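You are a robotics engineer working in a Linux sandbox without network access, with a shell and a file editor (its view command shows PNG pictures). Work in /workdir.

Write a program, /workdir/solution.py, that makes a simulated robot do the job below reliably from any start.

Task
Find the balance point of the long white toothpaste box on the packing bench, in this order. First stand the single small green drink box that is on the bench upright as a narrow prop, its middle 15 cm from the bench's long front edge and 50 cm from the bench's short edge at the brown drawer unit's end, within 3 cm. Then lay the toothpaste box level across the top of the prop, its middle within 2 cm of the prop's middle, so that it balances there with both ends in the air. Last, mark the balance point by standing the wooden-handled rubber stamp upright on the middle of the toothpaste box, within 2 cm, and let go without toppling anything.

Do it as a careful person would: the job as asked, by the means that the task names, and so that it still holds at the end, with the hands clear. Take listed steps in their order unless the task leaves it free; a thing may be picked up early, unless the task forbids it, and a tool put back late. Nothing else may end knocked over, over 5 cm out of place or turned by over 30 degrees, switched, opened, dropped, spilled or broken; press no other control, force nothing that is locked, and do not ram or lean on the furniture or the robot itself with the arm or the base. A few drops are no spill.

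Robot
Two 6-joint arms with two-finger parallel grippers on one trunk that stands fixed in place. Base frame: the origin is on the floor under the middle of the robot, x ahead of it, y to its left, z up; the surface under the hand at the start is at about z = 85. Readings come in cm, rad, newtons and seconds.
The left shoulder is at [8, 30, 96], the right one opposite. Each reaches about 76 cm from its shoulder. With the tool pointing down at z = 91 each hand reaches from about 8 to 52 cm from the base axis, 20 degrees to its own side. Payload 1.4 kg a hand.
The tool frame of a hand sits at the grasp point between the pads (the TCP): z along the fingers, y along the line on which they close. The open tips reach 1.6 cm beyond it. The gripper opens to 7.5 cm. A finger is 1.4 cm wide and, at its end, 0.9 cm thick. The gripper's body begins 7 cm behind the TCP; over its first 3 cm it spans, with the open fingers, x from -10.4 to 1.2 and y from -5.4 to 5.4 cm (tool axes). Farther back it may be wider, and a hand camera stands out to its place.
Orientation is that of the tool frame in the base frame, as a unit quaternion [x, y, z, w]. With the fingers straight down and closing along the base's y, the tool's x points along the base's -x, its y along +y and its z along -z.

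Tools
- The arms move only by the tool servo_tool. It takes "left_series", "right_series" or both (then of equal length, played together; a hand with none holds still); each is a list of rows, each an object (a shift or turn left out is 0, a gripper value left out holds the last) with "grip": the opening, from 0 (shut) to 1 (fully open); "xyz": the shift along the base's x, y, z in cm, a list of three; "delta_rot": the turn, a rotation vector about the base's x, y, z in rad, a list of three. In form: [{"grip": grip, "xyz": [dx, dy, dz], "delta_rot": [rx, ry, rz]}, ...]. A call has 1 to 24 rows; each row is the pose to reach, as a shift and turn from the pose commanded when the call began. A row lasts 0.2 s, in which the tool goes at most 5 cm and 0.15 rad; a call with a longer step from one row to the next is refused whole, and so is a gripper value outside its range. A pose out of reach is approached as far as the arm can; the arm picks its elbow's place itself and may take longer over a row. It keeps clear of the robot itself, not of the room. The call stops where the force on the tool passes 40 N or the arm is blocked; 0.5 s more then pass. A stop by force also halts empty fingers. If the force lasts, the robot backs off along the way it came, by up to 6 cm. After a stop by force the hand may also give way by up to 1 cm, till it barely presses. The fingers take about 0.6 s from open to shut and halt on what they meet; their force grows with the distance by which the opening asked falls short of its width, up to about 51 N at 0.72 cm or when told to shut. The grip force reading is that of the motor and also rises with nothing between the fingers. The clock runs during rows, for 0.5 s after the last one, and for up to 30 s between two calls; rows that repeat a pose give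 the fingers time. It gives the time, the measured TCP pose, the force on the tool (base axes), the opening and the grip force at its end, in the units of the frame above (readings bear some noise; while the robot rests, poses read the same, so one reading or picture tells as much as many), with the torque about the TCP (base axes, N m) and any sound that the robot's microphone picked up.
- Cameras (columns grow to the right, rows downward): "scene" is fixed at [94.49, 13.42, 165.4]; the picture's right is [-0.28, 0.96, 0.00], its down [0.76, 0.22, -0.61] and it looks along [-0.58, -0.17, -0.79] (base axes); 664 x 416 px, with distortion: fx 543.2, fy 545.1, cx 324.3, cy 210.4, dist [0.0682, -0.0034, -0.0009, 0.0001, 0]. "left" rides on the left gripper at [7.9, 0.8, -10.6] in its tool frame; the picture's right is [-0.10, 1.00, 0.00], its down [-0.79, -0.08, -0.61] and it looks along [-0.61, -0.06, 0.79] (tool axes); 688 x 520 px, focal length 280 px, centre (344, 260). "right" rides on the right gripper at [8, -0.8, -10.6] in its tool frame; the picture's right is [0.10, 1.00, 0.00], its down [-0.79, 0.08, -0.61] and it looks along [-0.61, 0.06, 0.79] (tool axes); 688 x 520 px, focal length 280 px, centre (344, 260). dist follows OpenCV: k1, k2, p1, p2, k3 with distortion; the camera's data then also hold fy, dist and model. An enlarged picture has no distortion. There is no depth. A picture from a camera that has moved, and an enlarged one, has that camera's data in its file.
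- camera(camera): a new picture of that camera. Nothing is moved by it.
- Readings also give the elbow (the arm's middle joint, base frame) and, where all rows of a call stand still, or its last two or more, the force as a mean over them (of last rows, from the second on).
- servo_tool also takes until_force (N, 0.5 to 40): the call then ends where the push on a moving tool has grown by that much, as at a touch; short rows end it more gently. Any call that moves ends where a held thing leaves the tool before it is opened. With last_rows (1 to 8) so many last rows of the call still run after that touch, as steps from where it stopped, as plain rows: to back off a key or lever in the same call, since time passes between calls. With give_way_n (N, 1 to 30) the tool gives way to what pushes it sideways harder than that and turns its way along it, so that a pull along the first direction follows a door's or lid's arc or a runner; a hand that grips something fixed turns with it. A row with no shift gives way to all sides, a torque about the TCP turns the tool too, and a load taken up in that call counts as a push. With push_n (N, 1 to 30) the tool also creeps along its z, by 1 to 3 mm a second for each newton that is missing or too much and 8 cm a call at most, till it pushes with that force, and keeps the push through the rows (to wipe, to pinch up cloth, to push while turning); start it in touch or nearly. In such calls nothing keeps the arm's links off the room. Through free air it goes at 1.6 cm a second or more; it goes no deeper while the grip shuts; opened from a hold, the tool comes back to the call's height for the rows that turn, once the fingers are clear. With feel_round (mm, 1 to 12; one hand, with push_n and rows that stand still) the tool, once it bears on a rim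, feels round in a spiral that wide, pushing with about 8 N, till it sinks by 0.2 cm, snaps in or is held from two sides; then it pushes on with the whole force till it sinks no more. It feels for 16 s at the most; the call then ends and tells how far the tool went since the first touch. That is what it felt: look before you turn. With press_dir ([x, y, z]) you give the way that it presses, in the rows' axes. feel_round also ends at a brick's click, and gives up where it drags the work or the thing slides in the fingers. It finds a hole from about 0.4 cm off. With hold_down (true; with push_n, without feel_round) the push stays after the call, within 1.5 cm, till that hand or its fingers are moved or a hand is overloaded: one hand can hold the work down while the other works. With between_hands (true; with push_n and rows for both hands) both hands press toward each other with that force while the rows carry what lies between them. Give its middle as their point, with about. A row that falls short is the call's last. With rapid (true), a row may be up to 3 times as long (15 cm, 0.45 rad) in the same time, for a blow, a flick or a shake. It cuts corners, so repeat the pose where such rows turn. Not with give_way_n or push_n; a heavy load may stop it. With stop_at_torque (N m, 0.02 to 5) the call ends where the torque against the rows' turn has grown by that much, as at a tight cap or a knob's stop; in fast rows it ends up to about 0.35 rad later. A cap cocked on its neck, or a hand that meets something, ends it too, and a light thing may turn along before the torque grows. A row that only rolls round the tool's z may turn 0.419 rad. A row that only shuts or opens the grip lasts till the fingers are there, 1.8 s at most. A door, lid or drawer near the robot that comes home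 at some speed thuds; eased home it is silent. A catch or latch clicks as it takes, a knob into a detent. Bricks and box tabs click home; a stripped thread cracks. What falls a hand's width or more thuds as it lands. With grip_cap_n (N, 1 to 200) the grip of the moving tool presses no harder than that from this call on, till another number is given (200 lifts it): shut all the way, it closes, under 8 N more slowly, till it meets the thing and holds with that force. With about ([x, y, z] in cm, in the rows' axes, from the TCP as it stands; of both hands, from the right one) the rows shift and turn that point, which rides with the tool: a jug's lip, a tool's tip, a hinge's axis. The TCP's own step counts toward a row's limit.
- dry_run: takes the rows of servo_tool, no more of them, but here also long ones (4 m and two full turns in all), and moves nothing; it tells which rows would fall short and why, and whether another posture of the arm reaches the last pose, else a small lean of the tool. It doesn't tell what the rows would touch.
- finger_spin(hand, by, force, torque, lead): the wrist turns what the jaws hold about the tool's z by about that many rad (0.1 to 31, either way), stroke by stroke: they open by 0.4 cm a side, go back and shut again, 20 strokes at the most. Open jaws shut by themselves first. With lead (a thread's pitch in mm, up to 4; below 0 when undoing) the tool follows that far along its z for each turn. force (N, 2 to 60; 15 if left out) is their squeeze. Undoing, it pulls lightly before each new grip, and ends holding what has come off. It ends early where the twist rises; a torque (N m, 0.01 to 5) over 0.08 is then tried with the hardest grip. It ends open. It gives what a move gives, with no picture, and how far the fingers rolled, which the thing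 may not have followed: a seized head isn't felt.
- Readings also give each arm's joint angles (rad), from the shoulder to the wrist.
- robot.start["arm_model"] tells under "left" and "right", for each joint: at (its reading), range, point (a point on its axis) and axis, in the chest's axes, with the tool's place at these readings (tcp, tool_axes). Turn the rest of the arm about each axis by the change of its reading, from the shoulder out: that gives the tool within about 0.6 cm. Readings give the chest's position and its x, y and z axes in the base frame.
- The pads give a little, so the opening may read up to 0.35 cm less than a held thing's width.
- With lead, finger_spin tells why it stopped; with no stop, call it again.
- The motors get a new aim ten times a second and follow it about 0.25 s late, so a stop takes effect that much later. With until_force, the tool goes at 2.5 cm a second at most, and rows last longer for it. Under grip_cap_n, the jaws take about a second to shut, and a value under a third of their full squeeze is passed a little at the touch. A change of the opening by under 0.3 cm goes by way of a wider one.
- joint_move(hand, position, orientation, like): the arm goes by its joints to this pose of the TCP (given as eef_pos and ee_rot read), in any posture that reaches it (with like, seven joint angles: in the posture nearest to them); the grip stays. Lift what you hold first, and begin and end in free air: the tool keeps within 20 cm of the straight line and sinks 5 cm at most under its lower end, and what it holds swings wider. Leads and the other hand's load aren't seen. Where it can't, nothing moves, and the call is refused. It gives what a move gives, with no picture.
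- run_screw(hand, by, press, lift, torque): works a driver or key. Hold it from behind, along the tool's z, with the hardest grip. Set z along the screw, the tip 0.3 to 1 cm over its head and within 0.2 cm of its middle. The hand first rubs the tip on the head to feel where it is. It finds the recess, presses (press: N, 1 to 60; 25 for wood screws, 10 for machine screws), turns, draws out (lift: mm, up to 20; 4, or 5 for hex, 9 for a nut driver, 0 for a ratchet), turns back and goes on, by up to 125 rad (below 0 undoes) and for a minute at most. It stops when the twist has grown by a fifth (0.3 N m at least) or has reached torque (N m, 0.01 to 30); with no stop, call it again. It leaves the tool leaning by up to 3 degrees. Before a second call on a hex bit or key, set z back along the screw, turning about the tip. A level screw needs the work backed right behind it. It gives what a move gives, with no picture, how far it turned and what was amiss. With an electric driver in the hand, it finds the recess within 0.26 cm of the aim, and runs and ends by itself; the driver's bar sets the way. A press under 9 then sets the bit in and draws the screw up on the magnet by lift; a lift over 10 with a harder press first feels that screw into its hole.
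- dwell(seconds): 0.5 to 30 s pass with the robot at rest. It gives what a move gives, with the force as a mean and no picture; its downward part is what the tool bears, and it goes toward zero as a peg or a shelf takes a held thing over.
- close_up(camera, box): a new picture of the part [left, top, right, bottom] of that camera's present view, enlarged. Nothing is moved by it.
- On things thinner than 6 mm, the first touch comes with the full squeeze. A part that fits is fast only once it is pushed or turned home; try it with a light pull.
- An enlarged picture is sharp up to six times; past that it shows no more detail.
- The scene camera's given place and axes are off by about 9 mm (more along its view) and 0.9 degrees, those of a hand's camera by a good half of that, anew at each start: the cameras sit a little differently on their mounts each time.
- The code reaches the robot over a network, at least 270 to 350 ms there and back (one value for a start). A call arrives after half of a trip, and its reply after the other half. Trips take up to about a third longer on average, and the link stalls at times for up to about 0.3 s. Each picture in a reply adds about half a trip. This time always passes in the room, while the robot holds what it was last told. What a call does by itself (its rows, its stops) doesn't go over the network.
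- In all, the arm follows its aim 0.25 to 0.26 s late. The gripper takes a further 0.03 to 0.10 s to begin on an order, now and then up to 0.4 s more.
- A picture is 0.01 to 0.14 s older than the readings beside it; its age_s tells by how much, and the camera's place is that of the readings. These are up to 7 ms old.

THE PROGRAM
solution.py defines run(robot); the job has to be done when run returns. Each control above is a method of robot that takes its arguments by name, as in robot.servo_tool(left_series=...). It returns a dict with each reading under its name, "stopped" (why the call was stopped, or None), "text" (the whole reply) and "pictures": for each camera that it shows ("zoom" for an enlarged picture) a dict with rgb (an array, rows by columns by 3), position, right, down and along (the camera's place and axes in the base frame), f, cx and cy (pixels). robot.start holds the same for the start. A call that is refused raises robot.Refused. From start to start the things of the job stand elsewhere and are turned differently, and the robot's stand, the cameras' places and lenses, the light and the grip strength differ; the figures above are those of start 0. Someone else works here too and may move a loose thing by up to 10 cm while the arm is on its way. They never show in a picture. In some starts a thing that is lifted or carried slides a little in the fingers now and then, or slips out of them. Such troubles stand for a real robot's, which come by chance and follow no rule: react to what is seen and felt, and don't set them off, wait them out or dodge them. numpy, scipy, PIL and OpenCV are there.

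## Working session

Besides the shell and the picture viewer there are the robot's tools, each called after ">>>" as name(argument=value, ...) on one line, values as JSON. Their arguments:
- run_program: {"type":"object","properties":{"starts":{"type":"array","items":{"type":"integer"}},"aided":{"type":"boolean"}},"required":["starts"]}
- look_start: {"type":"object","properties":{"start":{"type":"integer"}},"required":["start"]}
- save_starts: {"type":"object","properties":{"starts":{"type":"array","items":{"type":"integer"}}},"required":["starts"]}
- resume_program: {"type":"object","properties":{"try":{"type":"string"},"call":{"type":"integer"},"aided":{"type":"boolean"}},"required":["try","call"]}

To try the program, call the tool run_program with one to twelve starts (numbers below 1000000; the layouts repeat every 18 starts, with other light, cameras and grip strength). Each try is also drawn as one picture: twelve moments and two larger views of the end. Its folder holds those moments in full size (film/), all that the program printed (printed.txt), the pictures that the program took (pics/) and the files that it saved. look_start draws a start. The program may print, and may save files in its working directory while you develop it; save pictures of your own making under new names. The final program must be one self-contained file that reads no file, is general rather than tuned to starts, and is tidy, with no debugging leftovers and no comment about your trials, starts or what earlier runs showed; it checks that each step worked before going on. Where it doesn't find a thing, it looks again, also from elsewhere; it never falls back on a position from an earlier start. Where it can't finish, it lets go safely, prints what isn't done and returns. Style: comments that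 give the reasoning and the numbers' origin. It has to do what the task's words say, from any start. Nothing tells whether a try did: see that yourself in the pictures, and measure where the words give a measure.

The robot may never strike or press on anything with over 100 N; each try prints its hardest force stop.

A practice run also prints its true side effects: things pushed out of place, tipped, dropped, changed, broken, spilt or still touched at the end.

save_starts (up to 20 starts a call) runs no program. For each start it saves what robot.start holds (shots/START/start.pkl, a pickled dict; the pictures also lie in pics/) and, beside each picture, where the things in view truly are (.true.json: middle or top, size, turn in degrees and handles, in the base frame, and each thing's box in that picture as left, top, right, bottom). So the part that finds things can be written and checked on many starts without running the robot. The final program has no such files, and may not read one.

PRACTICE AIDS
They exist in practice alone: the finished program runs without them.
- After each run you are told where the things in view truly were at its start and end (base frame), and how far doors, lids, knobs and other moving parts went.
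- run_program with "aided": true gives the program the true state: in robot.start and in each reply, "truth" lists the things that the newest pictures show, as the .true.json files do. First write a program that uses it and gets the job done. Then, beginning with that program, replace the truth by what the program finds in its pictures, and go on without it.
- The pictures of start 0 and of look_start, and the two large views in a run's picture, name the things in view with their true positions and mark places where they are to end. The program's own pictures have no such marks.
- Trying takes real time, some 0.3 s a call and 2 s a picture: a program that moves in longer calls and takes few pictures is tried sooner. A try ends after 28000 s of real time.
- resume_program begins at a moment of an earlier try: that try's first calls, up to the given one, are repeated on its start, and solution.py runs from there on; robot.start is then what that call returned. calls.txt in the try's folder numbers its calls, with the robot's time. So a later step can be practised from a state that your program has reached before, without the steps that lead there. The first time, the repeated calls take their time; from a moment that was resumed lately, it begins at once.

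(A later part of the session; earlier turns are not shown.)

```bash
cd /workdir && cat src/d_arm.py src/e_world.py
```

```text
# ------------------------------------------------------------------------------------- the arms

class Arm:
    """Kinematics, shape and state of one arm. Joint vectors are as the motors read them."""
    # N cm per rad, fitted to how far the joints give under a held load.
    STIFFNESS = np.array([8000, 8000, 8000, 1000, 1000, 1000])
    FINGER = [(0.7, 0, 1.6), (0.7, 0.3, 1.6), (0.2, 0, 1.6), (-1, 0, 0.9), (-1, 0.3, 0.9), (1, 2.05, -5.3),
              (-6.5, 0, -7), (-6.5, 2, -7), (1.2, 0, -7), (1.2, 2, -7)]     # round OpenFingers.TRACE, up to the body
    LINK = 9.0      # the links and wrist motors are no thicker than this

    def __init__(self, start, hand):
        model, chest = start["arm_model"][hand], np.array(start["chest position"])
        self.hand, self.side = hand, 1 if hand == "left" else -1
        self.real = [k for k, axis in enumerate(model["axis"]) if np.any(axis)]    # one entry is a placeholder
        self.zero, self.limits = np.array(model["at"])[self.real], np.array(model["range"])[self.real]
        self.points, self.axes = np.array(model["point"])[self.real] + chest, unit(np.array(model["axis"])[self.real])
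        self.tool = pose(rotation(rotvec(np.array(model["tool_axes"]).T)), model["tcp"] + chest)
        # The readings are off by 2 to 6 degrees in all, most of it in the wrist.
        self.offsets = Unknown(np.array([0.8, 1.8, 1.8, 2.5, 2, 2.5]) * DEG)
        self.shot, self.held = None, None   # the latest Shot; the held Thing
        self.grasp, self.seat = None, None  # its pose in the tool as last measured, and as expected (see Hold)
        self.borne = 0.0                    # the weight that the command allows for
        self.read(start)
        self.given_mount = inverse(self.chain(self.joints)[0]) @ given_pose(start["pictures"][hand])
        self.mount = self.given_mount
        self.fingers = [Solid(np.array(self.FINGER) * [1, side, 1]) for side in (-1, 1)]
        # The gripper's body as described, its motor, and the camera with its stalk as the pictures show them.
        self.parts = [Solid.box((11.6, 11.6, 3.5), (-4.6, 0, -8.75)), Solid.box((7, 7, 10), (-4.4, 0, -15.5)),
                      Solid.box((11.4, 3, 4.4), (4.7, self.mount[1, 3], -11.9))]
        self.finger_skins = [finger.skin() for finger in self.fingers]
        self.part_skin = np.vstack([part.skin(2.0) for part in self.parts])

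    def read(self, reply):
        self.joints = np.array(reply[self.hand + "_joint angles"])[self.real]
        self.opening = reply[self.hand + "_gripper_width"]

    def chain(self, angles):
        """The tool's pose, and a point on and the direction of each joint's axis."""
        R, t, points, axes = np.eye(3), np.zeros(3), [], []
        for point, axis, angle in zip(self.points, self.axes, angles - self.zero):
            points.append(R @ point + t)
            axes.append(R @ axis)
            R = R @ rotation(axis * angle)
            t = points[-1] - R @ point
        return pose(R, t) @ self.tool, np.array(points), np.array(axes)

    def pose(self, joints=None):
        """Where the tool truly is at these joint readings (or the present ones), as well as is known."""
        T = self.chain((self.joints if joints is None else joints) + self.offsets.x)[0]
        return nudge(T, self.shot.x[:3], self.shot.x[3:]) if self.shot else T

    def solve(self, T, seed=None, margin=0.12):
        """Joint readings that bring the tool to T, `margin` within their ranges; None if there are none."""
        if self.shot:
            T = nudge(T, -self.shot.x[:3], -self.shot.x[3:])
        low, high = self.limits[:, 0] + margin, self.limits[:, 1] - margin
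        low[2] += 3 * margin    # a nearly straight elbow cannot lift, and a command past the reach is cut short
        joints = (self.zero if seed is None else seed).copy()
        for _ in range(25):
            now, points, axes = self.chain(joints + self.offsets.x)
            error = np.r_[(T[:3, 3] - now[:3, 3]) / 20, rotvec(T[:3, :3] @ now[:3, :3].T)]
            if np.linalg.norm(error) < 5e-4:
                return joints
            J = np.vstack([np.cross(axes, now[:3, 3] - points).T / 20, axes.T])
            change = np.linalg.solve(J.T @ J + 1e-3 * np.eye(6), J.T @ error)
            before, joints = joints, np.clip(joints + change * min(1, 0.6 / abs(change).max()), low, high)
            if abs(joints - before).max() < 0.02 * np.linalg.norm(error):   # stuck at a limit
                break
        return None

    def droop(self, joints, weight):
        """What to add to a command so that the soft joints carry this weight (N) at the fingers."""
        T, points, axes = self.chain(joints)
        return weight * np.cross(axes, T[:3, 3] - points)[:, 2] / self.STIFFNESS

    def strain(self, joints):
        """A cost that grows as the joints near their limits, where no room is left for corrections."""
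        room = np.minimum(joints - self.limits[:, 0], self.limits[:, 1] - joints) - [0, 0, 0.4, 0, 0, 0]
        return 4 * np.sum(np.maximum(0, 0.7 - room) ** 2) + 0.1 * np.sum((joints - self.limits.mean(1))[3:] ** 2)

    def solids(self, for_own_camera=False):
        T, points = self.pose(), self.chain(self.joints + self.offsets.x)[1]
        hand = [f.at(pose(place=side * self.opening / 2 * Y)) for f, side in zip(self.fingers, (-1, 1))]
        hand = [solid.at(T) for solid in hand + self.parts[:2 if for_own_camera else 3]]
        return hand if for_own_camera else hand + [Solid.bar(a, b, self.LINK) for a, b in zip(points[1:], points[2:])]

    def skin(self, joints, opening):
        """The tool's pose, points on the fingers, points on the rest of the hand, and points along the links' middles."""
        T, points = self.pose(joints), self.chain(joints + self.offsets.x)[1]
        fingers = np.vstack([skin + side * opening / 2 * Y for skin, side in zip(self.finger_skins, (-1, 1))])
        links = np.vstack([np.linspace(a, b, 6) for a, b in zip(points[2:], points[3:])])
        return T, apply(T, fingers), apply(T, self.part_skin), links


class Shot(Unknown):
    """The pose of a hand's camera at one stop of the arm. Its own unknown is what the joint offsets leave over."""

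    def __init__(self, arm):
        # Measured against fitted camera poses: about 2 mm and 0.3 degrees, and twice that under a load.
        super().__init__(np.array(spread(0.2, 0.2, 0.3, 0.3)) * (2 if arm.held else 1))
        self.arm, self.joints, self.mount = arm, arm.joints.copy(), arm.mount

    def tool(self):
        return nudge(self.arm.chain(self.joints + self.arm.offsets.x)[0], self.x[:3], self.x[3:])

    def pose(self):
        return self.tool() @ self.mount

    def motions(self):
        T, points, axes = self.arm.chain(self.joints + self.arm.offsets.x)
        return [(self, twists_about(T[:3, 3])), (self.arm.offsets, np.vstack([np.cross(points, axes).T, axes.T]))]


def squared(seen, square):
    """The pads centre a thing and hold it square; it can only slide between them and turn about the line they close on."""
    turn = rotvec(seen[:3, :3] @ square[:3, :3].T)
    return pose(rotation(turn * Y) @ square[:3, :3], seen[:3, 3] * [1, 0, 1])


class Hold(Unknown):
    """The pose of a held thing at one Shot: about where it was seated when it was taken, or was last seen to slide to."""

    def __init__(self, shot):
        play = shot.arm.held.kind.play
        super().__init__([0.8, 0.12, 0.8, play, 3 * DEG, play])
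        self.shot, self.guess = shot, shot.arm.seat

    def grasp(self):
        return nudge(self.guess, self.x[:3], self.x[3:])

    def pose(self):
        return self.shot.tool() @ self.grasp()

    def motions(self):
        return [(self, twists_about(self.pose()[:3, 3]) @ np.kron(np.eye(2), self.shot.tool()[:3, :3]))] + self.shot.motions()

# --------------------------------------------------------------------------------- what is where

class Thing:
    """A loose thing. Its node is None while its place is unknown, and is renewed whenever it may have moved."""

    def __init__(self, kind):
        self.kind, self.node, self.support = kind, None, None      # the support is another Thing, or None for the bench

    def pose(self):
        return self.node.pose()

    def solids(self):
        return [solid.at(self.pose()) for solid in self.kind.solids]

    def corners(self):
        return np.vstack([solid.corners for solid in self.solids()])

    def top(self):
        return self.pose()[2, 3] + self.kind.drop(-self.pose())

    def floor(self):
        return self.support.top() if self.support else BENCH_Z

    def put(self, T):
        """Start a new estimate near pose T, at rest on its support. On another thing it shares that thing's errors."""
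        sigma = spread(3, 0.15, 1.5, 20) if self.support else spread(3, 0.04, 0.3, 20)
        self.node = Node(settled(self.kind, T, self.floor()), sigma)


def settled(kind, T, floor):
    """The pose nearest to T in which the kind rests on a level surface at height `floor`."""
    ups = [(turn @ alike)[2] * sign for turn in kind.rests() for alike in [np.eye(3)] + kind.lookalikes()
           for sign in ([1, 1, 1], [-1, -1, 1])]
    up = T[:3, :3] @ max(ups, key=lambda up: up @ T[2, :3])
    level = nudge(T, turn=unit(np.cross(up, Z)) * np.arccos(min(1, up[2])))
    level[2, 3] = floor + kind.drop(level)
    return level


class World:
    """Takes the pictures and keeps the estimate of the bench, the things, the scene camera and the arms."""
    # How far one view's fit may leave the pose tried: enough for the camera's remaining error.
    SLACK = spread(1.5, 0.4, 1.5, 15)

    def __init__(self, robot):
        self.robot, start = robot, robot.start
        self.arms = {hand: Arm(start, hand) for hand in HANDS}
        # The scene camera is stated to be off by about 9 mm and 0.9 degrees.
        self.scene = Node(given_pose(start["pictures"]["scene"]), spread(0.8, 0.8, 0.7, 0.7))
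        self.lenses = start["pictures"]
        self.drink, self.paste, self.stamp = Thing(DRINK), Thing(PASTE), Thing(STAMP)
        self.stack, self.goods = [self.drink, self.paste, self.stamp], []
        self.front, self.end, self.end_guesses = None, None, []     # the bench's edges
        self.sightings, self.greys = [], {}

    # ---- pictures

    def resting(self):
        held = [arm.held for arm in self.arms.values()]
        return [thing for thing in self.stack + self.goods if thing.node and thing not in held]

    def solids(self, but=()):
        """The resting and held things."""
        solids = [solid for thing in self.resting() if thing not in but for solid in thing.solids()]
        return solids + [solid.at(arm.pose() @ arm.grasp) for arm in self.arms.values()
                         if arm.held and arm.held not in but for solid in arm.held.kind.solids]

    def camera(self, name):
        if name == "scene":
            return self.scene
        arm = self.arms[name]
        if arm.shot is None or abs(arm.shot.joints - arm.joints).max() > 0.003:
            arm.shot = Shot(arm)
        return arm.shot

    def view_of(self, name, picture):
        view = View(picture, self.camera(name), [s for a in self.arms.values() for s in a.solids(a.hand == name)])
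        # Grey is the bench's median colour; where little of the bench shows, that camera's last grey is kept.
        bench = apply(inverse(view.camera.pose()), grid(np.arange(38, 60), np.arange(-35, 42), [BENCH_Z]))
        bench = bench[view.sees(bench, view.cover(self.solids()))]
        if len(bench) > 60:
            self.greys[name] = np.median(read(view.colour, view.pixels(bench)), 0)
        view.grey = self.greys.get(name, np.median(view.colour, (0, 1)))
        return view

    def look(self, name, points=None):
        """A new picture, enlarged round the points if they are small in it."""
        lens = self.lenses[name]
        size = np.array(lens["rgb"].shape[1::-1])
        if points is not None:
            points = apply(inverse(self.camera(name).pose()), points)
            pixels = lens["f"] * points[:, :2] / np.maximum(points[:, 2:], 1) + [lens["cx"], lens["cy"]]
            pixels, margin = np.clip(pixels, 0, size), 4 * lens["f"] / max(points[:, 2].mean(), 1)
            # Finer than 0.5 mm a pixel is of no use: the edges themselves are rounder than that.
            share = max(((np.ptp(pixels, axis=0) + 2 * margin) / size).max(), margin / 80)
            if share < 0.75:
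                low = np.clip((pixels.min(0) + pixels.max(0) - share * size) / 2, 0, (1 - share) * size)
                box = [int(v) for v in (*low, *(low + share * size))]
                return self.view_of(name, self.robot.close_up(camera=name, box=box)["pictures"]["zoom"])
        return self.view_of(name, self.robot.camera(camera=name)["pictures"][name])

    def add(self, sightings):
        """Take sightings, given with their nodes, into the estimate. Gives the nodes of those that fit in."""
        for sighting, node in sightings:
            sighting.node = node
        new = [sighting for sighting, _ in sightings]
        while new:
            trial = Adjustment(self.sightings + new, 100)
            trial.take()
            surprises = Adjustment(self.sightings + new, 100).surprises(len(new))
            # An outline that sits on the wrong edges can score well, but would bend the whole estimate.
            if max(surprises) < 45:
                self.sightings += new
                for leniency in (12, 4, 2):
                    Adjustment(self.sightings, leniency).take()
                break
            trial.take(0)
            del new[np.argmax(surprises)]
        return [sighting.node for sighting in new]

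    # ---- the cameras

    def fit_mount(self, arm, picture):
        """Find how the camera sits on the hand from where it sees its own open fingers."""
        view = View(picture, Node(arm.given_mount, np.ones(6)), [])
        view.grey = np.percentile(view.colour[:view.size[1] * 2 // 3], 60, axis=(0, 1))
        # The mount is stated to be off by about 5 mm and 0.5 degrees.
        sighting = search(view, FINGERS, [pose()], grid(*[span(1.6, 0.2)] * 3), spread(0.5, 0.5, 0.4, 0.4), view.cover([]))
        if sighting.good:
            arm.mount, arm.shot = inverse(sighting.node.pose()) @ arm.given_mount, None
        return sighting.good

    def calibrate(self, name):
        """Match a hand's view to the known things, though its camera may be turned by up to 9 degrees."""
        view, things = self.look(name), self.resting()
        turns = np.array([rotation(turn) for turn in grid(span(9, 0.75), span(9, 0.75), span(8, 2)) * DEG])
        cover, camera = view.cover([]), view.camera.pose()
        scores = sum(rate(view, thing.kind, marks_in(view, thing.kind, thing.pose())[0], cover,
                          lambda points: points @ turns, 3.0) for thing in things)
        seeming = camera @ pose(turns[np.argmax(scores)].T) @ inverse(camera)
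        shifts = grid(span(2, 0.5), span(2, 0.5), span(3, 3)) @ camera[:3, :3].T
        found = []
        for thing in things:
            cover = view.cover([solid.at(seeming) for solid in self.solids(but=[thing])])
            sighting = search(view, thing.kind, [seeming @ thing.pose()], shifts, spread(1.5, 1.5, 2, 4), cover)
            if sighting.good:
                found.append((sighting, thing.node))
        if len(found) < 2 or len(self.add(found)) < 2:  # one thing alone may be a false match
            return False
        self.confirm(things, [self.look(name, np.vstack([thing.corners() for thing in things]))])
        return True

    def confirm(self, things, views):
        """Those of the things that show where they are expected. Their sightings also pin down the cameras."""
        found = []
        for view, thing in itertools.product(views, things):
            cover = view.cover(self.solids(but=[thing]))
            sighting = refine(view, thing.kind, thing.pose(), spread(0.6, 0.6, 1, 3), cover)
            if sighting.good and sighting.share > 0.45 and np.linalg.norm(sighting.node.x[:3]) < 0.9:
                found.append((sighting, thing.node))
        nodes = self.add(found)
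        return [thing for thing in things if thing.node in nodes]

    # ---- the bench

    def sweep(self, view, edge, lines):
        """Try rows of lines in the bench's plane, from the bench's middle outward, for the first long step in colour."""
        relative = inverse(view.camera.pose()) @ np.array(lines)
        points = np.einsum("abij,nj->abni", relative[..., :3, :3], edge.marks(None).points) + relative[..., None, :3, 3]
        flat, along = points.reshape(-1, *points.shape[2:]), (relative[..., :3, :3] @ edge.along).reshape(-1, 1, 3)
        cover, pixels, normals = view.cover(self.solids()), view.pixels(flat), view.normals(flat, along)
        # A step shows both near the line and farther from it; a joint between floor tiles or a soft shadow does not.
        near, far = [np.linalg.norm(read(view.contrast, pixels + k * normals) - read(view.contrast, pixels - k * normals),
                                    axis=-1) for k in (1.5, 5)]
        step, seen = np.clip(2 * near - 0.5 * far, 0, far), view.sees(flat, cover)
        scores = ((seen * step / (step + 0.07)).sum(1) / (seen.sum(1) + 8)).reshape(points.shape[:2])
        best = scores.max(1)
        if best.max() < 0.3:
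            return None
        first = np.argmax(best > max(0.3, 0.7 * best.max()))
        first += best[first:first + 6].argmax()
        sighting = refine(view, edge, lines[first][scores[first].argmax()], spread(1, 0.01, 0.01, 1), cover)
        return sighting if sighting.good else None

    def find_front(self, view):
        """The robot stands within reach of the front edge, and nearly square to it."""
        sighting = self.sweep(view, FRONT_EDGE, [[pose(rotation(yaw * Z), (x, 0, BENCH_Z)) for yaw in span(6, 0.75) * DEG]
                                                 for x in np.arange(46, 20, -0.25)])
        if sighting:
            self.front = Node(sighting.node.pose(), spread(5, 0.02, 0.02, 5))
            self.add([(sighting, self.front)])

    def find_end(self, view):
        """The short edge is square to the front edge. A shadow's rim can pass for it, so two views have to agree."""
        sighting = self.sweep(view, END_EDGE, [[self.front.pose() @ pose(place=(FROM_FRONT, y, 0)) @ pose(rotation(yaw * Z))
                                                for yaw in span(2, 1) * DEG] for y in np.arange(35, 80, 0.2)])
        if sighting:
            agreeing = [s for s in self.end_guesses if abs(s.node.pose()[1, 3] - sighting.node.pose()[1, 3]) < 2]
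            self.end_guesses.append(sighting)
            if agreeing:
                self.end = Node(sighting.node.pose(), spread(5, 0.02, 0.02, 2))
                self.add([(s, self.end) for s in agreeing + [sighting]])

    def prop_place(self):
        front = self.front.pose()
        return apply(front, (FROM_FRONT, (inverse(front) @ self.end.pose())[1, 3] - FROM_END, 0))

    # ---- the things

    def candidates(self, view, thing):
        """Sightings of a thing anywhere on the bench, with their merits: each patch of its colour is tried."""
        kind, camera, others = thing.kind, view.camera.pose(), self.solids(but=[thing])
        cover, length = view.cover(others), np.linalg.norm(kind.size)
        per_cm = view.f / np.linalg.norm(camera[:3, 3] - [50, 0, BENCH_Z])
        alike = view.cover([solid for other in self.resting() if other.kind is kind for solid in other.solids()])
        unexplained = cv2.resize(alike, view.size.tolist(), interpolation=cv2.INTER_NEAREST) > 1e5
        patches = cv2.morphologyEx((unexplained & (view.likeness(kind) > 0.5)).astype(np.uint8), cv2.MORPH_CLOSE,
                                   np.ones((int((0.3 + 8 * kind.colour_reach) * per_cm) + 1,) * 2))
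        _, _, stats, middles = cv2.connectedComponentsWithStats(patches)
        for (_, _, width, height, area), middle in zip(stats[1:], middles[1:]):
            ray = camera[:3, :3] @ view.rays(middle)
            for k, turns in enumerate(kind.outlines()[:1 if kind is PINK else None]):     # these are never handled
                depth = (BENCH_Z + kind.drop(turns[0]) - camera[2, 3]) / ray[2]
                place = camera[:3, 3] + depth * ray
                # Within the arms' reach, and at least 3 square cm of colour.
                if depth > 0 and 25 < place[0] < 78 and abs(place[1]) < 55 and area * (depth / view.f) ** 2 > 3:
                    # A patch shorter or longer than the thing leaves more doubt about where its middle is.
                    reach = min(9, 2.5 + abs(np.hypot(width, height) * depth / view.f - length) / 2)
                    shifts = grid(span(reach, 0.5), span(reach, 0.5), [0])
                    shifts = shifts[distances(place + shifts, others).min(0) > 0.5]
                    if len(shifts):
                        sighting = search(view, kind, [pose(turn, place) for turn in turns], shifts, self.SLACK, cover)
                        yield sighting.merit * (0.8 if k else 1), sighting      # in doubt, it has not fallen
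                        if sighting.merit > 0.8:
                            break

    def find(self, thing, views, cameras=(), doubt=0.0):
        """Search whole views for a thing on the bench, and make sure of it in enlarged views of these cameras."""
        thing.node, thing.support = None, None
        ranked = sorted((pair for view in views for pair in self.candidates(view, thing)), key=lambda pair: -pair[0])
        for _, rough in ranked[:4]:
            T = settled(thing.kind, rough.node.pose(), BENCH_Z)
            points = apply(T, thing.kind.skin)
            # Two things cannot be in one place, though one may lean on the other.
            if (rough.score > 0.3 and distances(points, self.solids()).min() > -1
                    and self.relocate(thing, [self.look(name, points) for name in cameras] or views, T, doubt=doubt)):
                return True
        return False

    def find_on(self, thing, support, views):
        """Search the top of a support, where a thing may have stayed when it slipped."""
        kind, top = thing.kind, np.r_[support.pose()[:2, 3], support.top()]
        poses = [pose(turn, top + kind.drop(turn) * Z) for turns in kind.outlines() for turn in turns]
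        T, found = self.agreed(kind, views, [view.cover(self.solids()) for view in views], poses,
                               grid(span(3, 0.5), span(3, 0.5), [0]), self.SLACK)
        thing.support = support
        return len(found) > 1 and self.relocate(thing, views, settled(kind, T, top[2]))

    def find_goods(self, view):
        """The pink boxes stand next to the things of the job: they are to be kept clear of, and are good landmarks."""
        while len(self.goods) < 4 and self.find(thing := Thing(PINK), [view]):
            self.goods.append(thing)

    def agreed(self, kind, views, covers, poses, shifts, slack, expected=None, doubt=0.0):
        """The pose that the views together bear out best, and their sightings of it.

        Each view's own best is tried, unless the expected pose is plainly right. The views' votes must outweigh `doubt`.
        """
        near = grid(*[span(0.8, 0.4)] * 3)      # the cameras may disagree by this much

        def borne_out(guess):
            found = [search(view, kind, [guess], near, slack, cover) for view, cover in zip(views, covers)]
            # A view that plainly shows nothing there outvotes one doubtful match, but not a clear one.
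            vote = sum(max(-0.15, s.share * (s.score - kind.pass_mark)) for s in found)
            found = [s for s in found if vote > doubt and s.good and apart(s.node.pose(), guess)[0] < 1.8]
            # Half hidden, a thing may fit a turned outline nearly as well: a turn needs a better fit than a shift does.
            odds = 1 if guess is expected or expected is None else min(1.3, 1.05 + apart(guess, expected)[1])
            return sum(s.merit for s in found) / odds, found

        options = [(0.0, []) if expected is None else borne_out(expected)]
        if options[0][0] < 0.78 * len(views):
            bests = [search(view, kind, poses, shifts, slack, cover) for view, cover in zip(views, covers)]
            options += [borne_out(s.node.pose()) for s in bests if s.good]
        _, found = max(options, key=lambda option: option[0])
        return max(found, key=lambda s: s.merit).node.pose() if found else None, found

    def relocate(self, thing, views, T, reach=1.6, doubt=0.0):
        """Measure a resting thing anew within `reach` of pose T. Tells whether it is there."""
        kind, covers = thing.kind, [view.cover(self.solids(but=[thing])) for view in views]

        def near(T, doubt):
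            poses = [nudge(T @ pose(twin), turn=k * kind.yaw_step * Z) for twin in kind.twins for k in span(2 * reach, 1)]
            shifts = grid(span(reach, 0.4), span(reach, 0.4), [0])
            return self.agreed(kind, views, covers, poses, shifts, self.SLACK, T if thing.node else None, doubt)

        T, found = near(T, doubt)
        if found and kind.emblem:
            # An emblem makes 0.17 or more, depending on the camera; grain and shadows make less than 0.08.
            # Where none shows, a known thing is taken to lie as it did, and a newly found one as it should.
            options = [T] + [T @ pose(turn) for turn in kind.lookalikes()]
            best = np.argmax([emblem_shows(kind, option, views, covers)
                              + 0.13 * (option is T if thing.node else option[2, 2] > 0.7) for option in options])
            if best:
                T, found = near(settled(kind, options[best], thing.floor()), 0.0)
        if found:
            before = thing.node
            thing.put(T)
            if self.add([(s, thing.node) for s in found]):
                return True
            thing.node = before
        return False

    def relocate_held(self, arm, views):
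        """Measure how the held thing sits in the fingers. Tells whether it is seen there."""
        thing, shot = arm.held, self.camera(arm.hand)
        tool, covers = shot.tool(), [view.cover(self.solids(but=[thing])) for view in views]
        poses = [tool @ pose(rotation(angle * Y)) @ arm.grasp for angle in span(45, 3) * DEG]
        shifts = grid(span(3.6, 0.4), [0], span(3.6, 0.4)) @ tool[:3, :3].T
        T, found = self.agreed(thing.kind, views, covers, poses, shifts, spread(0.6, 0.6, 4, 5), tool @ arm.grasp)
        # The hand's own camera sees it too foreshortened to place it alone.
        if all(s.lens.camera is shot for s in found):
            return False
        if off_by(T, tool @ arm.seat, 7) > 1.5:     # more than one view's fit may stray: it has slid
            arm.seat = squared(inverse(tool) @ T, arm.seat)
        hold = Hold(shot)
        if not self.add([(s, hold) for s in found]):
            return False
        thing.node, arm.grasp = hold, hold.grasp()
        return True
```

```bash
cd /workdir && cat src/f_plan.py
```

```text
# -------------------------------------------------------------------------------------- planning

class Setback(Exception):
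    """A step did not work; the job goes on from a new look."""


class Goal:
    """Where a thing is to rest: on the middle of a support, or at a spot on the bench (a function, as estimates change)."""

    def __init__(self, support=None, spot=None, turns=None):
        self.support, self.spot, self.fixed_turns = support, spot, turns

    def point(self):
        return np.r_[self.support.pose()[:2, 3], self.support.top()] if self.support else self.spot()

    def pose(self, kind, turn, height=0.0):
        return pose(turn, self.point() + (kind.drop(turn) + height) * Z)

    def turns(self, kind, T):
        """The turns in which a thing that now has pose T may rest here, each with a cost."""
        if self.fixed_turns:
            return [(0.0, turn) for turn in self.fixed_turns]
        level = settled(kind, T, 0)[:3, :3]
        # If it has fallen, the shortest turn stands it up. At a pinch the toothpaste box will balance on its side.
        ways = [(0, rotation(unit(np.cross(level[:, 2], Z)) * lean(level)) @ level)]
        ways += [(25, level)] * int(kind is PASTE and level[2, 2] < 0.9)
        turns = [(cost, rotation(yaw * Z) @ turn) for cost, turn in ways for yaw in np.arange(0, 360, 15) * DEG]
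        # Lengthwise on its support a thing has the most to stand on.
        along = self.support.pose()[:3, 0] if self.support else np.zeros(3)
        return [(cost + 1 - (turn[:, 0] @ along) ** 2, turn) for cost, turn in turns]


Plan = namedtuple("Plan", "cost arm thing goal grasp width turn")    # grasp: the thing's pose in the tool


class Planner:
    """Chooses grips, placings and routes that the arms can reach with room to spare."""
    BACK, LIFT = 7.0, 3.5   # the hand comes in along its fingers from this far; things are lifted and lowered by this
    FAR = 2.8               # the room kept on the way, where the hand trails its command by up to 1 cm
    # The plate that carries the arms, the mast and the shoulders, as the scene camera shows them.
    TRUNK = [Solid.box((28, 92, 10), (4, 0, 81)), Solid.box((10, 10, 80), (-2, 0, 125)),
             Solid.box((10, 10, 14), (7, 30, 93)), Solid.box((10, 10, 14), (7, -30, 93))]

    def __init__(self, world, near):
        self.world, self.near = world, near     # near: the room kept where the cameras guide the hand

    def obstacles(self, arm, but=()):
        front = self.world.front.pose() if self.world.front else pose(place=(20, 0, BENCH_Z))
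        # The bench; its rear half is stocked with goods up to 12 cm tall, and its right end has a scale, a till and a crate.
        room = [Solid.box((80, 300, 10), (40, 0, -5)), Solid.box((40, 300, 12), (59, 0, 6)),
                Solid.box((40, 100, 6), (45, -80, 3))]
        other = [solid for a in self.world.arms.values() if a is not arm for solid in a.solids()]
        return [solid.at(front) for solid in room] + self.TRUNK + other + self.world.solids(but=[*but, arm.held])

    def gaps(self, arm, joints, obstacles, opening=OPEN, laden=False):
        """The room between the arm and each obstacle. The fingers are seen by their camera and need 8 mm less."""
        T, fingers, hand, links = arm.skin(joints, opening)
        points = [fingers, hand, links] + ([apply(T @ arm.grasp, arm.held.kind.skin)] if laden else [])
        extra = np.concatenate([np.full(len(p), e) for p, e in zip(points, (0.8, 0, -arm.LINK / 2, 0))])
        return (distances(np.vstack(points), obstacles) + extra).min(1)

    def room_at(self, arm, tool):
        """The least room round the open hand and its arm with the tool at this pose; none if that is out of reach."""
        joints = arm.solve(tool, arm.joints)
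        return -np.inf if joints is None else self.gaps(arm, joints, self.obstacles(arm)).min()

    def backed(self, tool):
        return tool @ pose(place=-self.BACK * Z)

    def stance_cost(self, arm, tool, obstacles):
        """The cost of taking or leaving a thing with the tool at this pose; infinite if that cannot be done."""
        joints, cost, seed = [], 0.0, None
        if tool[2, 3] - 15 * tool[2, 2] < BENCH_Z + 6:      # the gripper's motor would come down to the bench
            return np.inf
        for T in (tool, self.backed(tool), nudge(tool, self.LIFT * Z)):
            seed = arm.solve(T, seed)
            if seed is None:
                return np.inf
            joints.append(seed)
        gaps = np.min([self.gaps(arm, q, obstacles) for q in joints + [(joints[0] + joints[1]) / 2]], axis=0)
        if gaps.min() < self.near:
            return np.inf
        return max(map(arm.strain, joints)) + 0.3 * np.sum(np.maximum(0, 3.5 - gaps) ** 2)

    def picks(self, thing, T, but=(), also=()):
        """The ways to take a thing that rests at pose T, as (cost, arm, grasp, width); `also` are further obstacles."""
        floor = T[2, 3] - thing.kind.drop(T)
        for arm in self.world.arms.values():
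            obstacles = self.obstacles(arm, [*but, thing]) + [solid.at(T) for solid in thing.kind.solids] + list(also)
            across = 0.08 * max(0, -arm.side * T[1, 3])     # an arm that reaches across passes over the other things
            for (point, line, width, cost), side in itertools.product(thing.kind.grips(T[:3, :3]), (-1, 1)):
                point, line = apply(T, point), side * T[:3, :3] @ line
                point[2] = max(point[2], floor + 2.4)       # the tips reach 1.6 cm beyond the TCP
                heading = np.arctan2(line[1], line[0]) - np.pi / 2
                for tilt in np.array([40, 50, 30, 35, 45, 55, 20, 10, 0, -10, -20, -30, -40, -50]) * DEG:
                    tool = tool_pose(point, heading, tilt)
                    total = cost + across + self.stance_cost(arm, tool, obstacles)
                    if total < np.inf:
                        yield total, arm, inverse(tool) @ T, width

    def best(self, thing, T, goal, picks, but=(), enough=0.0):
        """The cheapest plan that joins one of the picks to the goal (or the first that costs less than `enough`)."""
        kind, best, known = thing.kind, None, {}
        neighbours = self.world.solids(but=[*but, thing, goal.support])
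        turns = [(cost, turn) for cost, turn in goal.turns(kind, T)
                 if distances(apply(goal.pose(kind, turn), kind.skin), neighbours).min() > self.near]
        obstacles = {arm: self.obstacles(arm, [*but, thing]) for arm in self.world.arms.values()}
        picks = sorted(picks, key=lambda pick: pick[0])
        for (pick_cost, arm, grasp, width), (turn_cost, turn) in itertools.product(picks, turns):
            if best and (best.cost < enough or pick_cost + turn_cost > best.cost):
                continue
            tool = goal.pose(kind, turn) @ inverse(grasp)
            key = arm, *(tool[:3] * [20, 20, 20, 2]).round().ravel()
            if key not in known:
                known[key] = self.stance_cost(arm, tool, obstacles[arm])
            cost = pick_cost + turn_cost + known[key]
            if cost < (best.cost if best else np.inf):
                best = Plan(cost, arm, thing, goal, grasp, width, turn)
        return best

    def plan(self, thing, goal):
        """A plan that brings the thing to its goal; failing that, one that clears the way or sets it down handier."""
        world, T = self.world, thing.pose()
        stack = [other for other in world.resting() if other in world.stack]
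        bare = [other for other in stack if not any(load.support is other for load in stack)]
        if thing not in bare:
            return self.plan_aside(next(other for other in bare if other.support))
        picks = list(self.picks(thing, T))
        plan = self.best(thing, T, goal, picks)
        if plan:    # a thing that is needed later must not be shut in by this one
            placed = [solid.at(goal.pose(thing.kind, plan.turn)) for solid in thing.kind.solids]
            for later in stack[stack.index(thing) + 1:]:
                if not any(self.picks(later, later.pose(), [thing], placed)):
                    return self.plan_aside(later) or plan
            return plan
        in_the_way = (other for other in bare[::-1] if other not in (thing, goal.support)
                      and self.best(thing, T, goal, self.picks(thing, T, [other]), [other], np.inf))
        return (picks and self.plan_aside(thing, picks, onward=goal)
                or next(filter(None, (self.plan_aside(other, away_from=thing) for other in in_the_way)), None))

    def free_spots(self, thing, near, away_from=None):
        """Spots on the front of the bench, clear of the other things and of the prop's place; nearest first."""
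        world, radius = self.world, np.linalg.norm(thing.kind.size[:2]) / 2
        spots = apply(world.front.pose(), grid(np.arange(10, 24, 4), np.arange(-30, 38, 4), [0]))
        room = distances(spots + Z, world.solids(but=[thing])).min(0) - radius
        for place in [world.prop_place()] + ([away_from.pose()[:3, 3]] if away_from else []):
            room = np.minimum(room, np.linalg.norm((spots - place)[:, :2], axis=1) - radius - 10)
        order = np.argsort(np.linalg.norm(spots - near, axis=1) - 3 * np.minimum(room, 8))
        return [spots[k] for k in order if room[k] > 2]

    def plan_aside(self, thing, picks=None, onward=None, away_from=None, T=None):
        """A plan that sets the thing down on a free spot; with `onward`, so that it can be brought to that goal from there."""
        T = thing.pose() if T is None else T
        picks = picks or list(self.picks(thing, T))
        level = settled(thing.kind, T, 0)[:3, :3]
        for spot in self.free_spots(thing, T[:3, 3], away_from)[:24:4]:
            plain = [rotation(yaw * Z) @ level for yaw in np.arange(0, 360, 30) * DEG]
            if not onward:
                plan = self.best(thing, T, Goal(spot=spot.copy), picks) or self.best(thing, T, Goal(None, spot.copy, plain), picks)
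                if plan:
                    return plan
                continue
            plans = []
            for turn in plain:
                plan = self.best(thing, T, Goal(None, spot.copy, [turn]), picks)
                there = plan and plan.goal.pose(thing.kind, turn)
                second = plan and self.best(thing, there, onward, self.picks(thing, there), enough=4)
                if second:
                    plans.append(plan._replace(cost=plan.cost + second.cost))
            if plans:
                return min(plans, key=lambda plan: plan.cost)
        return None

    def route(self, arm, goal):
        """Joint vectors that lead to the goal's in straight lines with room to spare, over up to two points on the way."""
        obstacles, ends = self.obstacles(arm), [arm.joints, goal]

        def room(joints):
            return self.gaps(arm, joints, obstacles, arm.opening, bool(arm.held)).min()

        # The ends may be closer to things than the way between them; the room asked for grows with the distance from them.
        first, last = (arm.pose(joints) for joints in ends)
        tight = [(T[:3, 3], room(joints) - 0.3) for T, joints in zip((first, last), ends)]
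        stops, half_turn = list(ends), rotvec(last[:3, :3] @ first[:3, :3].T) / 2
        for share, turn, height, back in itertools.product((0, 0.5, 1), range(3), (7, 12, 18, 24, 31), (0, 10)):
            place = first[:3, 3] + share * (last[:3, 3] - first[:3, 3]) - back * X
            place[2] = BENCH_Z + height
            joints = arm.solve(pose(rotation(turn * half_turn) @ first[:3, :3], place), (ends[0] + ends[1]) / 2, 0.08)
            if joints is not None and room(joints) > self.FAR:
                stops.append(joints)
        poses, known = [arm.pose(joints) for joints in stops], {}

        def length(a, b):
            return np.dot(apart(poses[a], poses[b]), (1, 12)) + 3

        def clear(a, b):
            if (a, b) not in known:
                line = np.linspace(stops[a], stops[b], int(length(a, b) / 2) + 2)[1:]
                known[a, b] = all(room(q) > min(self.FAR, *(r + 0.12 * np.linalg.norm(arm.pose(q)[:3, 3] - p) for p, r in tight))
                                  for q in line[np.argsort(abs(np.linspace(-1, 1, len(line))))])
            return known[a, b]

        lengths = np.array([[length(a, b) for b in range(len(stops))] for a in range(len(stops))])
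        ways = [(0, *between, 1) for n in range(3) for between in itertools.permutations(range(2, len(stops)), n)]
        for way in sorted(ways, key=lambda way: lengths[way[:-1], way[1:]].sum()):
            if all(known.get(leg, True) for leg in zip(way, way[1:])) and all(clear(*leg) for leg in zip(way, way[1:])):
                return [stops[k] for k in way[1:]]
        raise Setback(f"no clear way for the {arm.hand} arm")
```

```bash
cd /workdir && cat src/g_job.py; cat dev/mksab.py
```

```text
# ---------------------------------------------------------------------------------------- the job

class Job:
    ROUNDS = 14     # three steps, and room for repeating or undoing each of them a few times
    # Poses of the left hand (the right one's are their mirror images) as (TCP, heading, tilt). At home a hand is out of
    # the other's way and sees the prop's place from the side; the rest are for finding what is hidden from there.
    HOME = ((38, 34, 113), -38, 53)
    LOOKOUTS = [((42, 24, 110), -25, 35), ((36, 30, 108), 0, 30), ((34, 14, 108), -10, 30)]
    END_LOOKOUTS = [((40, 30, 107), 20, 25), ((44, 38, 106), 35, 25), ((36, 42, 108), 15, 25), ((42, 46, 107), 45, 30)]

    def __init__(self, robot):
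        self.robot, self.world = robot, World(robot)
        self.arms = list(self.world.arms.values())
        # The cameras guide the hand to about 3 mm; the close planner is for when the usual room cannot be had.
        self.planner, self.close_planner = Planner(self.world, 1.2), Planner(self.world, 0.5)
        world = self.world
        # Each step with what is accepted of it: the task's 3, 2 and 2 cm, less the estimate's doubt.
        self.steps = [(world.drink, Goal(spot=world.prop_place), 1.9), (world.paste, Goal(world.drink), 1.1),
                      (world.stamp, Goal(world.paste), 1.2)]
        self.unfitted, self.uncalibrated = list(self.arms), list(self.arms)

    # ---- moving

    def servo(self, arm, rows, **options):
        reply = self.robot.servo_tool(**{arm.hand + "_series": rows}, **options)
        stopped = reply["stopped"]
        if stopped:     # the command falls back to where the arm is; time for the fingers to shut if they are empty
            reply, arm.borne = self.robot.dwell(seconds=1.5), 0.0
        for each in self.arms:
            each.read(reply)
        if arm.held and arm.opening < 1:    # the thinnest part of any of the things is 1.4 cm
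            thing, arm.held, arm.borne = arm.held, None, 0.0
            thing.node = None
            raise Setback(f"the {thing.kind.name} slipped out of the fingers")
        if stopped:
            raise Setback(f"the {arm.hand} arm was stopped: {stopped}")

    def move(self, arm, goal, pace=2.5, weight=None):
        """Go by the difference from the readings to the goal's joints, in a straight line, at most `pace` cm a row.

        As only differences are commanded, what the command already allows for sag and friction is kept.
        """
        weight = arm.borne if weight is None else weight
        start, end = arm.joints + arm.droop(arm.joints, arm.borne), goal + arm.droop(goal, weight)
        arm.borne = weight
        line = [arm.chain(joints)[0] for joints in np.linspace(start, end, 9)]
        length = 8 * max(off_by(a, b, 30) for a, b in zip(line, line[1:]))
        # Easing in and out makes the fastest row 1.5 times the mean; a turn of 0.15 rad counts as 4.5 cm.
        shares = np.linspace(0, 1, int(1.5 * length / pace) + 2)
        poses = [arm.chain(start + share * share * (3 - 2 * share) * (end - start))[0] for share in shares]
        for first in range(0, len(poses) - 1, 24):
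            origin = poses[first]
            self.servo(arm, [{"xyz": (T[:3, 3] - origin[:3, 3]).tolist(),
                              "delta_rot": rotvec(T[:3, :3] @ origin[:3, :3].T).tolist()} for T in poses[first + 1:first + 25]])

    def joints_for(self, arm, T):
        joints = arm.solve(T, arm.joints, 0.04)
        if joints is None:
            raise Setback(f"a pose is out of the {arm.hand} arm's reach")
        return joints

    def reach(self, arm, T, within=0.8, pace=1.5, weight=None):
        """A straight move, repeated while the joints' friction leaves it more than `within` cm short."""
        goal, push = self.joints_for(arm, T), 0
        for repeat in range(4):
            self.move(arm, goal, pace, weight)
            miss, push = off_by(arm.pose(), T, 12), push + goal - arm.joints
            if miss < within:
                return
            if repeat and miss > 1.5:   # friction alone holds the tool back by about 1 cm
                self.move(arm, arm.joints - push)
                raise Setback(f"the {arm.hand} hand met something")

    def travel(self, arm, T):
        # On a planned route the arm may change to the posture that the plans reckon with: the one nearest to its first.
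        goal = arm.solve(T)
        for joints in self.planner.route(arm, self.joints_for(arm, T) if goal is None else goal):
            self.reach(arm, arm.pose(joints), 1.2, 2.5 if arm.held else 3.5)

    def visit(self, arm, post):
        (x, y, z), heading, tilt = post
        T = tool_pose((x, arm.side * y, z), arm.side * heading * DEG, tilt * DEG)
        if off_by(arm.pose(), T, 30) > 5:
            self.travel(arm, T)

    def go_home(self):
        for arm in sorted(self.arms, key=lambda arm: arm.side * arm.pose()[1, 3]):
            self.visit(arm, self.HOME)

    def release(self, arm, pressed=0.0):
        """Open the hand and draw it back along its fingers; failing room for that, straight up; failing that, stay."""
        arm.held, arm.borne = None, 0.0
        # After a touch the command lies below the hand, by the push and by 1 cm of friction. Left so, it would sink.
        self.servo(arm, [{"grip": 1.0}, {"xyz": [0, 0, min(pressed, 2.5) + 1]}])
        ways = self.planner.backed(arm.pose()), nudge(arm.pose(), Planner.BACK * Z), arm.pose()
        self.reach(arm, max(ways, key=lambda T: min(self.planner.room_at(arm, T), 0.3)))

    # ---- looking

    def cameras(self, first=None):
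        names = [arm.hand for arm in self.arms if arm not in self.uncalibrated] + ["scene"]
        return sorted(names, key=lambda name: first is None or name != first.hand)

    def views(self, points, first=None):
        return [self.world.look(name, points) for name in self.cameras(first)]

    def missing(self):
        return [thing for thing in self.world.stack if not thing.node]

    def search(self, names, doubt=0.12):
        """Look for the things whose places are unknown. `doubt` turns down what is only seen half hidden."""
        world = self.world
        views = self.missing() and [world.look(name) for name in names]
        for below, thing in zip([None] + world.stack, world.stack):
            if not thing.node and world.end and below in world.resting():
                world.find_on(thing, below, self.views(below.pose()[:3, 3] + grid((-9, 9), (-9, 9), (0, 12))))
            if not thing.node:
                world.find(thing, views, self.cameras(), doubt)

    def take_stock(self, name):
        """Look for the bench's front edge and for all the things with one camera."""
        world = self.world
        if not world.front:
            world.find_front(world.look(name))
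        self.search([name])
        world.find_goods(world.look(name))

    def ready_camera(self, arm):
        """Measure a hand camera's mount and pose if that is still to be done. Tells whether it can be relied on."""
        if arm in self.unfitted and self.world.fit_mount(arm, self.robot.camera(camera=arm.hand)["pictures"][arm.hand]):
            self.unfitted.remove(arm)
        if arm in self.uncalibrated and len(self.world.resting()) > 1 and self.world.calibrate(arm.hand):
            self.uncalibrated.remove(arm)
        return arm not in self.uncalibrated

    def survey(self):
        """With the hands at home, look for all that is unknown; then from ever other places, till nothing is."""
        world = self.world
        for post, arm in itertools.product([self.HOME] + self.LOOKOUTS, self.arms):
            if world.front and not self.missing() and not self.uncalibrated:
                break
            self.visit(arm, post)
            if self.missing() or not world.front:
                self.take_stock("scene")
            if self.ready_camera(arm):
                self.take_stock(arm.hand)
            self.visit(arm, self.HOME)
        self.search(self.cameras(), doubt=0.0)
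        if not world.front or self.missing() or self.uncalibrated:
            raise Setback("not found: " + ", ".join([thing.kind.name for thing in self.missing()]
                                                    + ["the bench's front edge"] * (not world.front)
                                                    + ["landmarks for a hand's camera"] * bool(self.uncalibrated)))
        left = world.arms["left"]
        for post in self.END_LOOKOUTS:
            if not world.end:
                self.visit(left, post)
                view = world.look("left")
                world.confirm(world.resting(), [view])
                world.find_end(view)
        self.visit(left, self.HOME)
        if not world.end:
            raise Setback("not found: the bench's short edge")

    def check(self, thing, views):
        """Is a resting thing still about where it was? If not, its place and that of all on top of it are forgotten."""
        world = self.world
        if thing.node and not (world.confirm([thing], views) or world.relocate(thing, views, thing.pose(), 2.8)):
            thing.node = None
        for above in world.stack:
            if above.support and not above.support.node:
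                above.node, above.support = None, None
        return bool(thing.node)

    def review(self):
        """See from where the hands are now whether all is where it is thought to be, and search for what is not."""
        world = self.world
        things = world.resting()
        if things:
            views = self.views(np.vstack([thing.corners() for thing in things if thing in world.stack] or [things[0].corners()]))
            seen = world.confirm(things, views)
            for thing in world.stack:
                if thing in world.resting() and thing not in seen:
                    self.check(thing, self.views(thing.corners()))
        self.search(self.cameras())

    def measure_grasp(self, arm):
        self.world.relocate_held(arm, self.views(apply(arm.pose() @ arm.grasp, arm.held.kind.skin), arm))

    def watch(self, arm, goal):
        """Measure the held thing, and in the same pictures what it is to be put on."""
        world, thing = self.world, arm.held
        points = apply(arm.pose() @ arm.grasp, thing.kind.skin)
        views = self.views(np.vstack([points, goal.support.corners() if goal.support else goal.point()]), arm)
        if goal.support and not self.check(goal.support, views):
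            raise Setback(f"what the {thing.kind.name} is to be put on is not where it was")
        world.confirm([other for other in world.resting() if other is not goal.support], views)
        # On the bench it can be set down by feel.
        if not world.relocate_held(arm, views) and goal.support:
            raise Setback(f"the {thing.kind.name} is not seen in the fingers")

    # ---- taking and placing

    def aim(self, plan, planned):
        """Look at the thing again, as it may be moved at any time, and give the tool's pose for taking it."""
        thing = plan.thing
        if not self.world.relocate(thing, self.views(thing.corners(), plan.arm), thing.pose()):
            thing.node = None
        if not thing.node or off_by(thing.pose(), planned, 6) > 2.5:
            raise Setback(f"the {thing.kind.name} is not where it was")
        return thing.pose() @ inverse(plan.grasp)

    def approach(self, plan, planned):
        """Bring the open hand before the thing, with a look from above all things first."""
        arm, backed = plan.arm, self.planner.backed
        tool = planned @ inverse(plan.grasp)
        high = backed(tool)
        high[2, 3] = max(high[2, 3] + 3, BENCH_Z + 17)
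        if self.planner.room_at(arm, high) > Planner.FAR:
            self.travel(arm, high)
            tool = self.aim(plan, planned)
        self.travel(arm, backed(tool))
        for _ in range(2):
            tool = self.aim(plan, planned)
            if off_by(arm.pose(), backed(tool), 12) < 0.6:
                break
            self.reach(arm, backed(tool), 0.4)
        return tool

    def pick(self, plan):
        arm, thing, planned = plan.arm, plan.thing, plan.thing.pose()
        tool = self.approach(plan, planned)
        try:
            self.reach(arm, nudge(tool, 0.7 * Z), 0.4)
            for _ in range(3):
                tool = self.aim(plan, planned)
                # Off the line between the pads, one finger would push it before the other closes.
                miss = (inverse(arm.pose()) @ tool)[:3, 3]
                if abs(miss[1]) < 0.3 and np.linalg.norm(miss) < 0.55:
                    break
                self.reach(arm, tool, 0.25)
            self.servo(arm, [{"grip": 0.0}], grip_cap_n=thing.kind.squeeze)
            if not -1.2 < arm.opening - plan.width < 0.6:
                raise Setback(f"the fingers did not close on the {thing.kind.name}")
        except Setback:
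            self.release(arm)
            raise
        arm.held, thing.support = thing, None
        arm.grasp = arm.seat = gripped = squared(inverse(arm.pose()) @ thing.pose(), plan.grasp)
        self.reach(arm, nudge(arm.pose(), Planner.LIFT * Z), weight=thing.kind.weight)
        self.measure_grasp(arm)
        if apart(arm.grasp, gripped)[0] > 1.5:      # the pads reach about 2.5 cm down the sides of the things
            self.set_down_here(arm)
            raise Setback(f"the {thing.kind.name} slid in the fingers")

    def line_up(self, arm, goal, turn, height):
        """Bring the held thing squarely over its goal, as the cameras see it."""
        kind = arm.held.kind
        for _ in range(4):
            T, aim = arm.pose() @ arm.grasp, goal.pose(kind, turn, height)
            if aside(T, aim) < 0.35 and abs(T[2, 3] - aim[2, 3]) < 0.5 and lean(T @ inverse(aim)) < 2 * DEG:
                return
            self.reach(arm, aim @ inverse(arm.grasp), 0.25)
            self.watch(arm, goal)
        if not self.squarely_over(arm, goal, turn):
            raise Setback(f"the {kind.name} would not line up with its place")

    def squarely_over(self, arm, goal, turn):
        """Would the held thing stay if let go here? The drink box, the least steady, falls when it leans by 18 degrees."""
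        T, aim = arm.pose() @ arm.grasp, goal.pose(arm.held.kind, turn)
        return aside(T, aim) < (0.9 if goal.support else 1.5) and lean(T @ inverse(aim)) < 7 * DEG

    def lower(self, arm, goal, turn):
        """Sink in small steps till the hand stalls, and give its lag. The force reading cannot tell a touch; the lag can."""
        kind, pressed = arm.held.kind, 0.0
        while True:
            aim, before = goal.pose(kind, turn) @ inverse(arm.grasp), arm.pose()[2, 3]
            gap = before - aim[2, 3]
            # The arm gives 1 to 2 N a cm, so this is a push of about 1 N; away from the goal, lag may be mere friction.
            if pressed > (0.45 if gap < 0.3 else 1.4):
                return pressed
            if gap < -1.5:
                raise Setback(f"the {kind.name} met nothing to rest on")
            aim[2, 3] = before - 0.5
            self.move(arm, self.joints_for(arm, aim))
            pressed = max(0.0, pressed + arm.pose()[2, 3] - aim[2, 3])

    def place(self, arm, goal, turn):
        thing, last_gap, pressed = arm.held, np.inf, 0.0
        self.travel(arm, goal.pose(thing.kind, turn, Planner.LIFT) @ inverse(arm.grasp))
        self.watch(arm, goal)
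        self.line_up(arm, goal, turn, 2.5)
        self.line_up(arm, goal, turn, 1.0)
        for _ in range(4):
            pressed += self.lower(arm, goal, turn)
            # Let the support take most of the weight, or the arm would spring up while the fingers open.
            self.move(arm, arm.joints, weight=0.3 * thing.kind.weight)
            self.watch(arm, goal)
            T = arm.pose() @ arm.grasp
            gap = T[2, 3] - goal.pose(thing.kind, turn)[2, 3]
            if not self.squarely_over(arm, goal, turn):
                self.reach(arm, nudge(arm.pose(), 1.5 * Z), weight=thing.kind.weight)
                self.watch(arm, goal)
                self.line_up(arm, goal, turn, 1.0)
                gap, pressed = np.inf, 0.0
            elif gap < 0.3 or last_gap - 0.15 < gap < 1:    # it is seen to rest, or a second push gets it no lower
                thing.support = goal.support
                thing.put(T)
                return self.release(arm, pressed)
            last_gap = gap
        raise Setback(f"the {thing.kind.name} would not come to rest")

    def carry_out(self, plan):
        arm = plan.arm
        self.pick(plan)
        # It sits a little differently in the fingers than was planned, so another turn may now be the best.
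        plan = self.close_planner.best(plan.thing, arm.pose() @ arm.grasp, plan.goal, [(0, arm, arm.grasp, 0)]) or plan
        self.place(arm, plan.goal, plan.turn)

    def free_hand(self, arm):
        """Put down what the hand still holds after a setback, and leave the fingers open."""
        thing = arm.held
        if thing:
            points = apply(arm.pose() @ arm.grasp, thing.kind.skin)
            if distances(points, self.planner.obstacles(arm)).min() < 2:
                self.reach(arm, nudge(arm.pose(), 2.5 * Z), weight=thing.kind.weight)
            self.review()
            self.measure_grasp(arm)
            plan = self.close_planner.plan_aside(thing, [(0, arm, arm.grasp, 0)], T=arm.pose() @ arm.grasp)
            if not plan:
                raise Setback(f"no place to put the {thing.kind.name} down")
            self.place(arm, plan.goal, plan.turn)
        elif arm.opening < OPEN - 0.3:
            self.release(arm)

    def set_down_here(self, arm):
        """Lower the held thing onto whatever is under it, and let go."""
        if arm.held:
            thing, T, pressed = arm.held, arm.pose() @ arm.grasp, 0.0
            with suppress(Setback):
                pressed = self.lower(arm, Goal(spot=np.r_[T[:2, 3], BENCH_Z].copy), T[:3, :3])
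            thing.node = None
            self.release(arm, pressed)

    # ---- the whole

    def undone(self):
        """The steps from the first that does not hold."""
        for k, (thing, goal, tolerance) in enumerate(self.steps):
            if not (self.world.end and thing in self.world.resting() and thing.support is goal.support):
                return self.steps[k:]
            # What already bears a load is not undone for a difference that may be the estimate's own.
            tolerance += 0.5 * any(other.support is thing for other in self.world.stack)
            T = thing.pose()
            if np.linalg.norm((T[:3, 3] - goal.point())[:2]) > tolerance or (thing.kind is not PASTE and abs(T[2, 2]) < 0.98):
                return self.steps[k:]
        return []

    def round(self):
        """Look, and take one step. Tells whether all holds with the hands at home."""
        for arm in self.arms:
            self.free_hand(arm)
        self.review()
        self.go_home()
        if not self.undone():
            self.review()
        self.survey()
        if not self.undone():
            return True
        thing, goal, _ = self.undone()[0]
        plan = self.planner.plan(thing, goal) or self.close_planner.plan(thing, goal)
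        if not plan:
            raise Setback(f"no way found to move the {thing.kind.name}")
        self.carry_out(plan)
        return False

    def attempt(self, step, *arguments):
        try:
            return step(*arguments)
        except (Setback, self.robot.Refused) as setback:
            print("Setback:", setback)
            return False

    def rise(self, arm):
        """The hands begin among the things, which are not known yet: straight up first."""
        self.move(arm, self.joints_for(arm, nudge(arm.pose(), 9 * Z)))

    def do(self):
        self.unfitted = [arm for arm in self.arms if not self.world.fit_mount(arm, self.robot.start["pictures"][arm.hand])]
        for arm in self.arms:
            self.attempt(self.rise, arm)
        self.attempt(self.go_home)
        if any(self.attempt(self.round) for _ in range(self.ROUNDS)):
            return
        for arm in self.arms:
            self.attempt(self.free_hand, arm)
            self.attempt(self.set_down_here, arm)
        self.attempt(self.review)
        self.attempt(self.go_home)


def run(robot):
    job = Job(robot)
    job.do()
    undone = [thing.kind.name for thing, _, _ in job.undone()]
    print("Not done: the placing of the " + ", the ".join(undone) if undone else "Done: prop, toothpaste box and stamp stand.")
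import sys, pickle
sc = eval(sys.argv[1]); T = {}
for s, v in sc.items():
    st = pickle.load(open('/workdir/shots/%d/start.pkl' % s, 'rb')); T[tuple(st['left_eef_pos'] + st['right_eef_pos'])] = v
open('/workdir/dev/tail_sab.py', 'w').write(open('/workdir/dev/tail.py').read() + open('/workdir/dev/sab.py').read() % repr(T))
```

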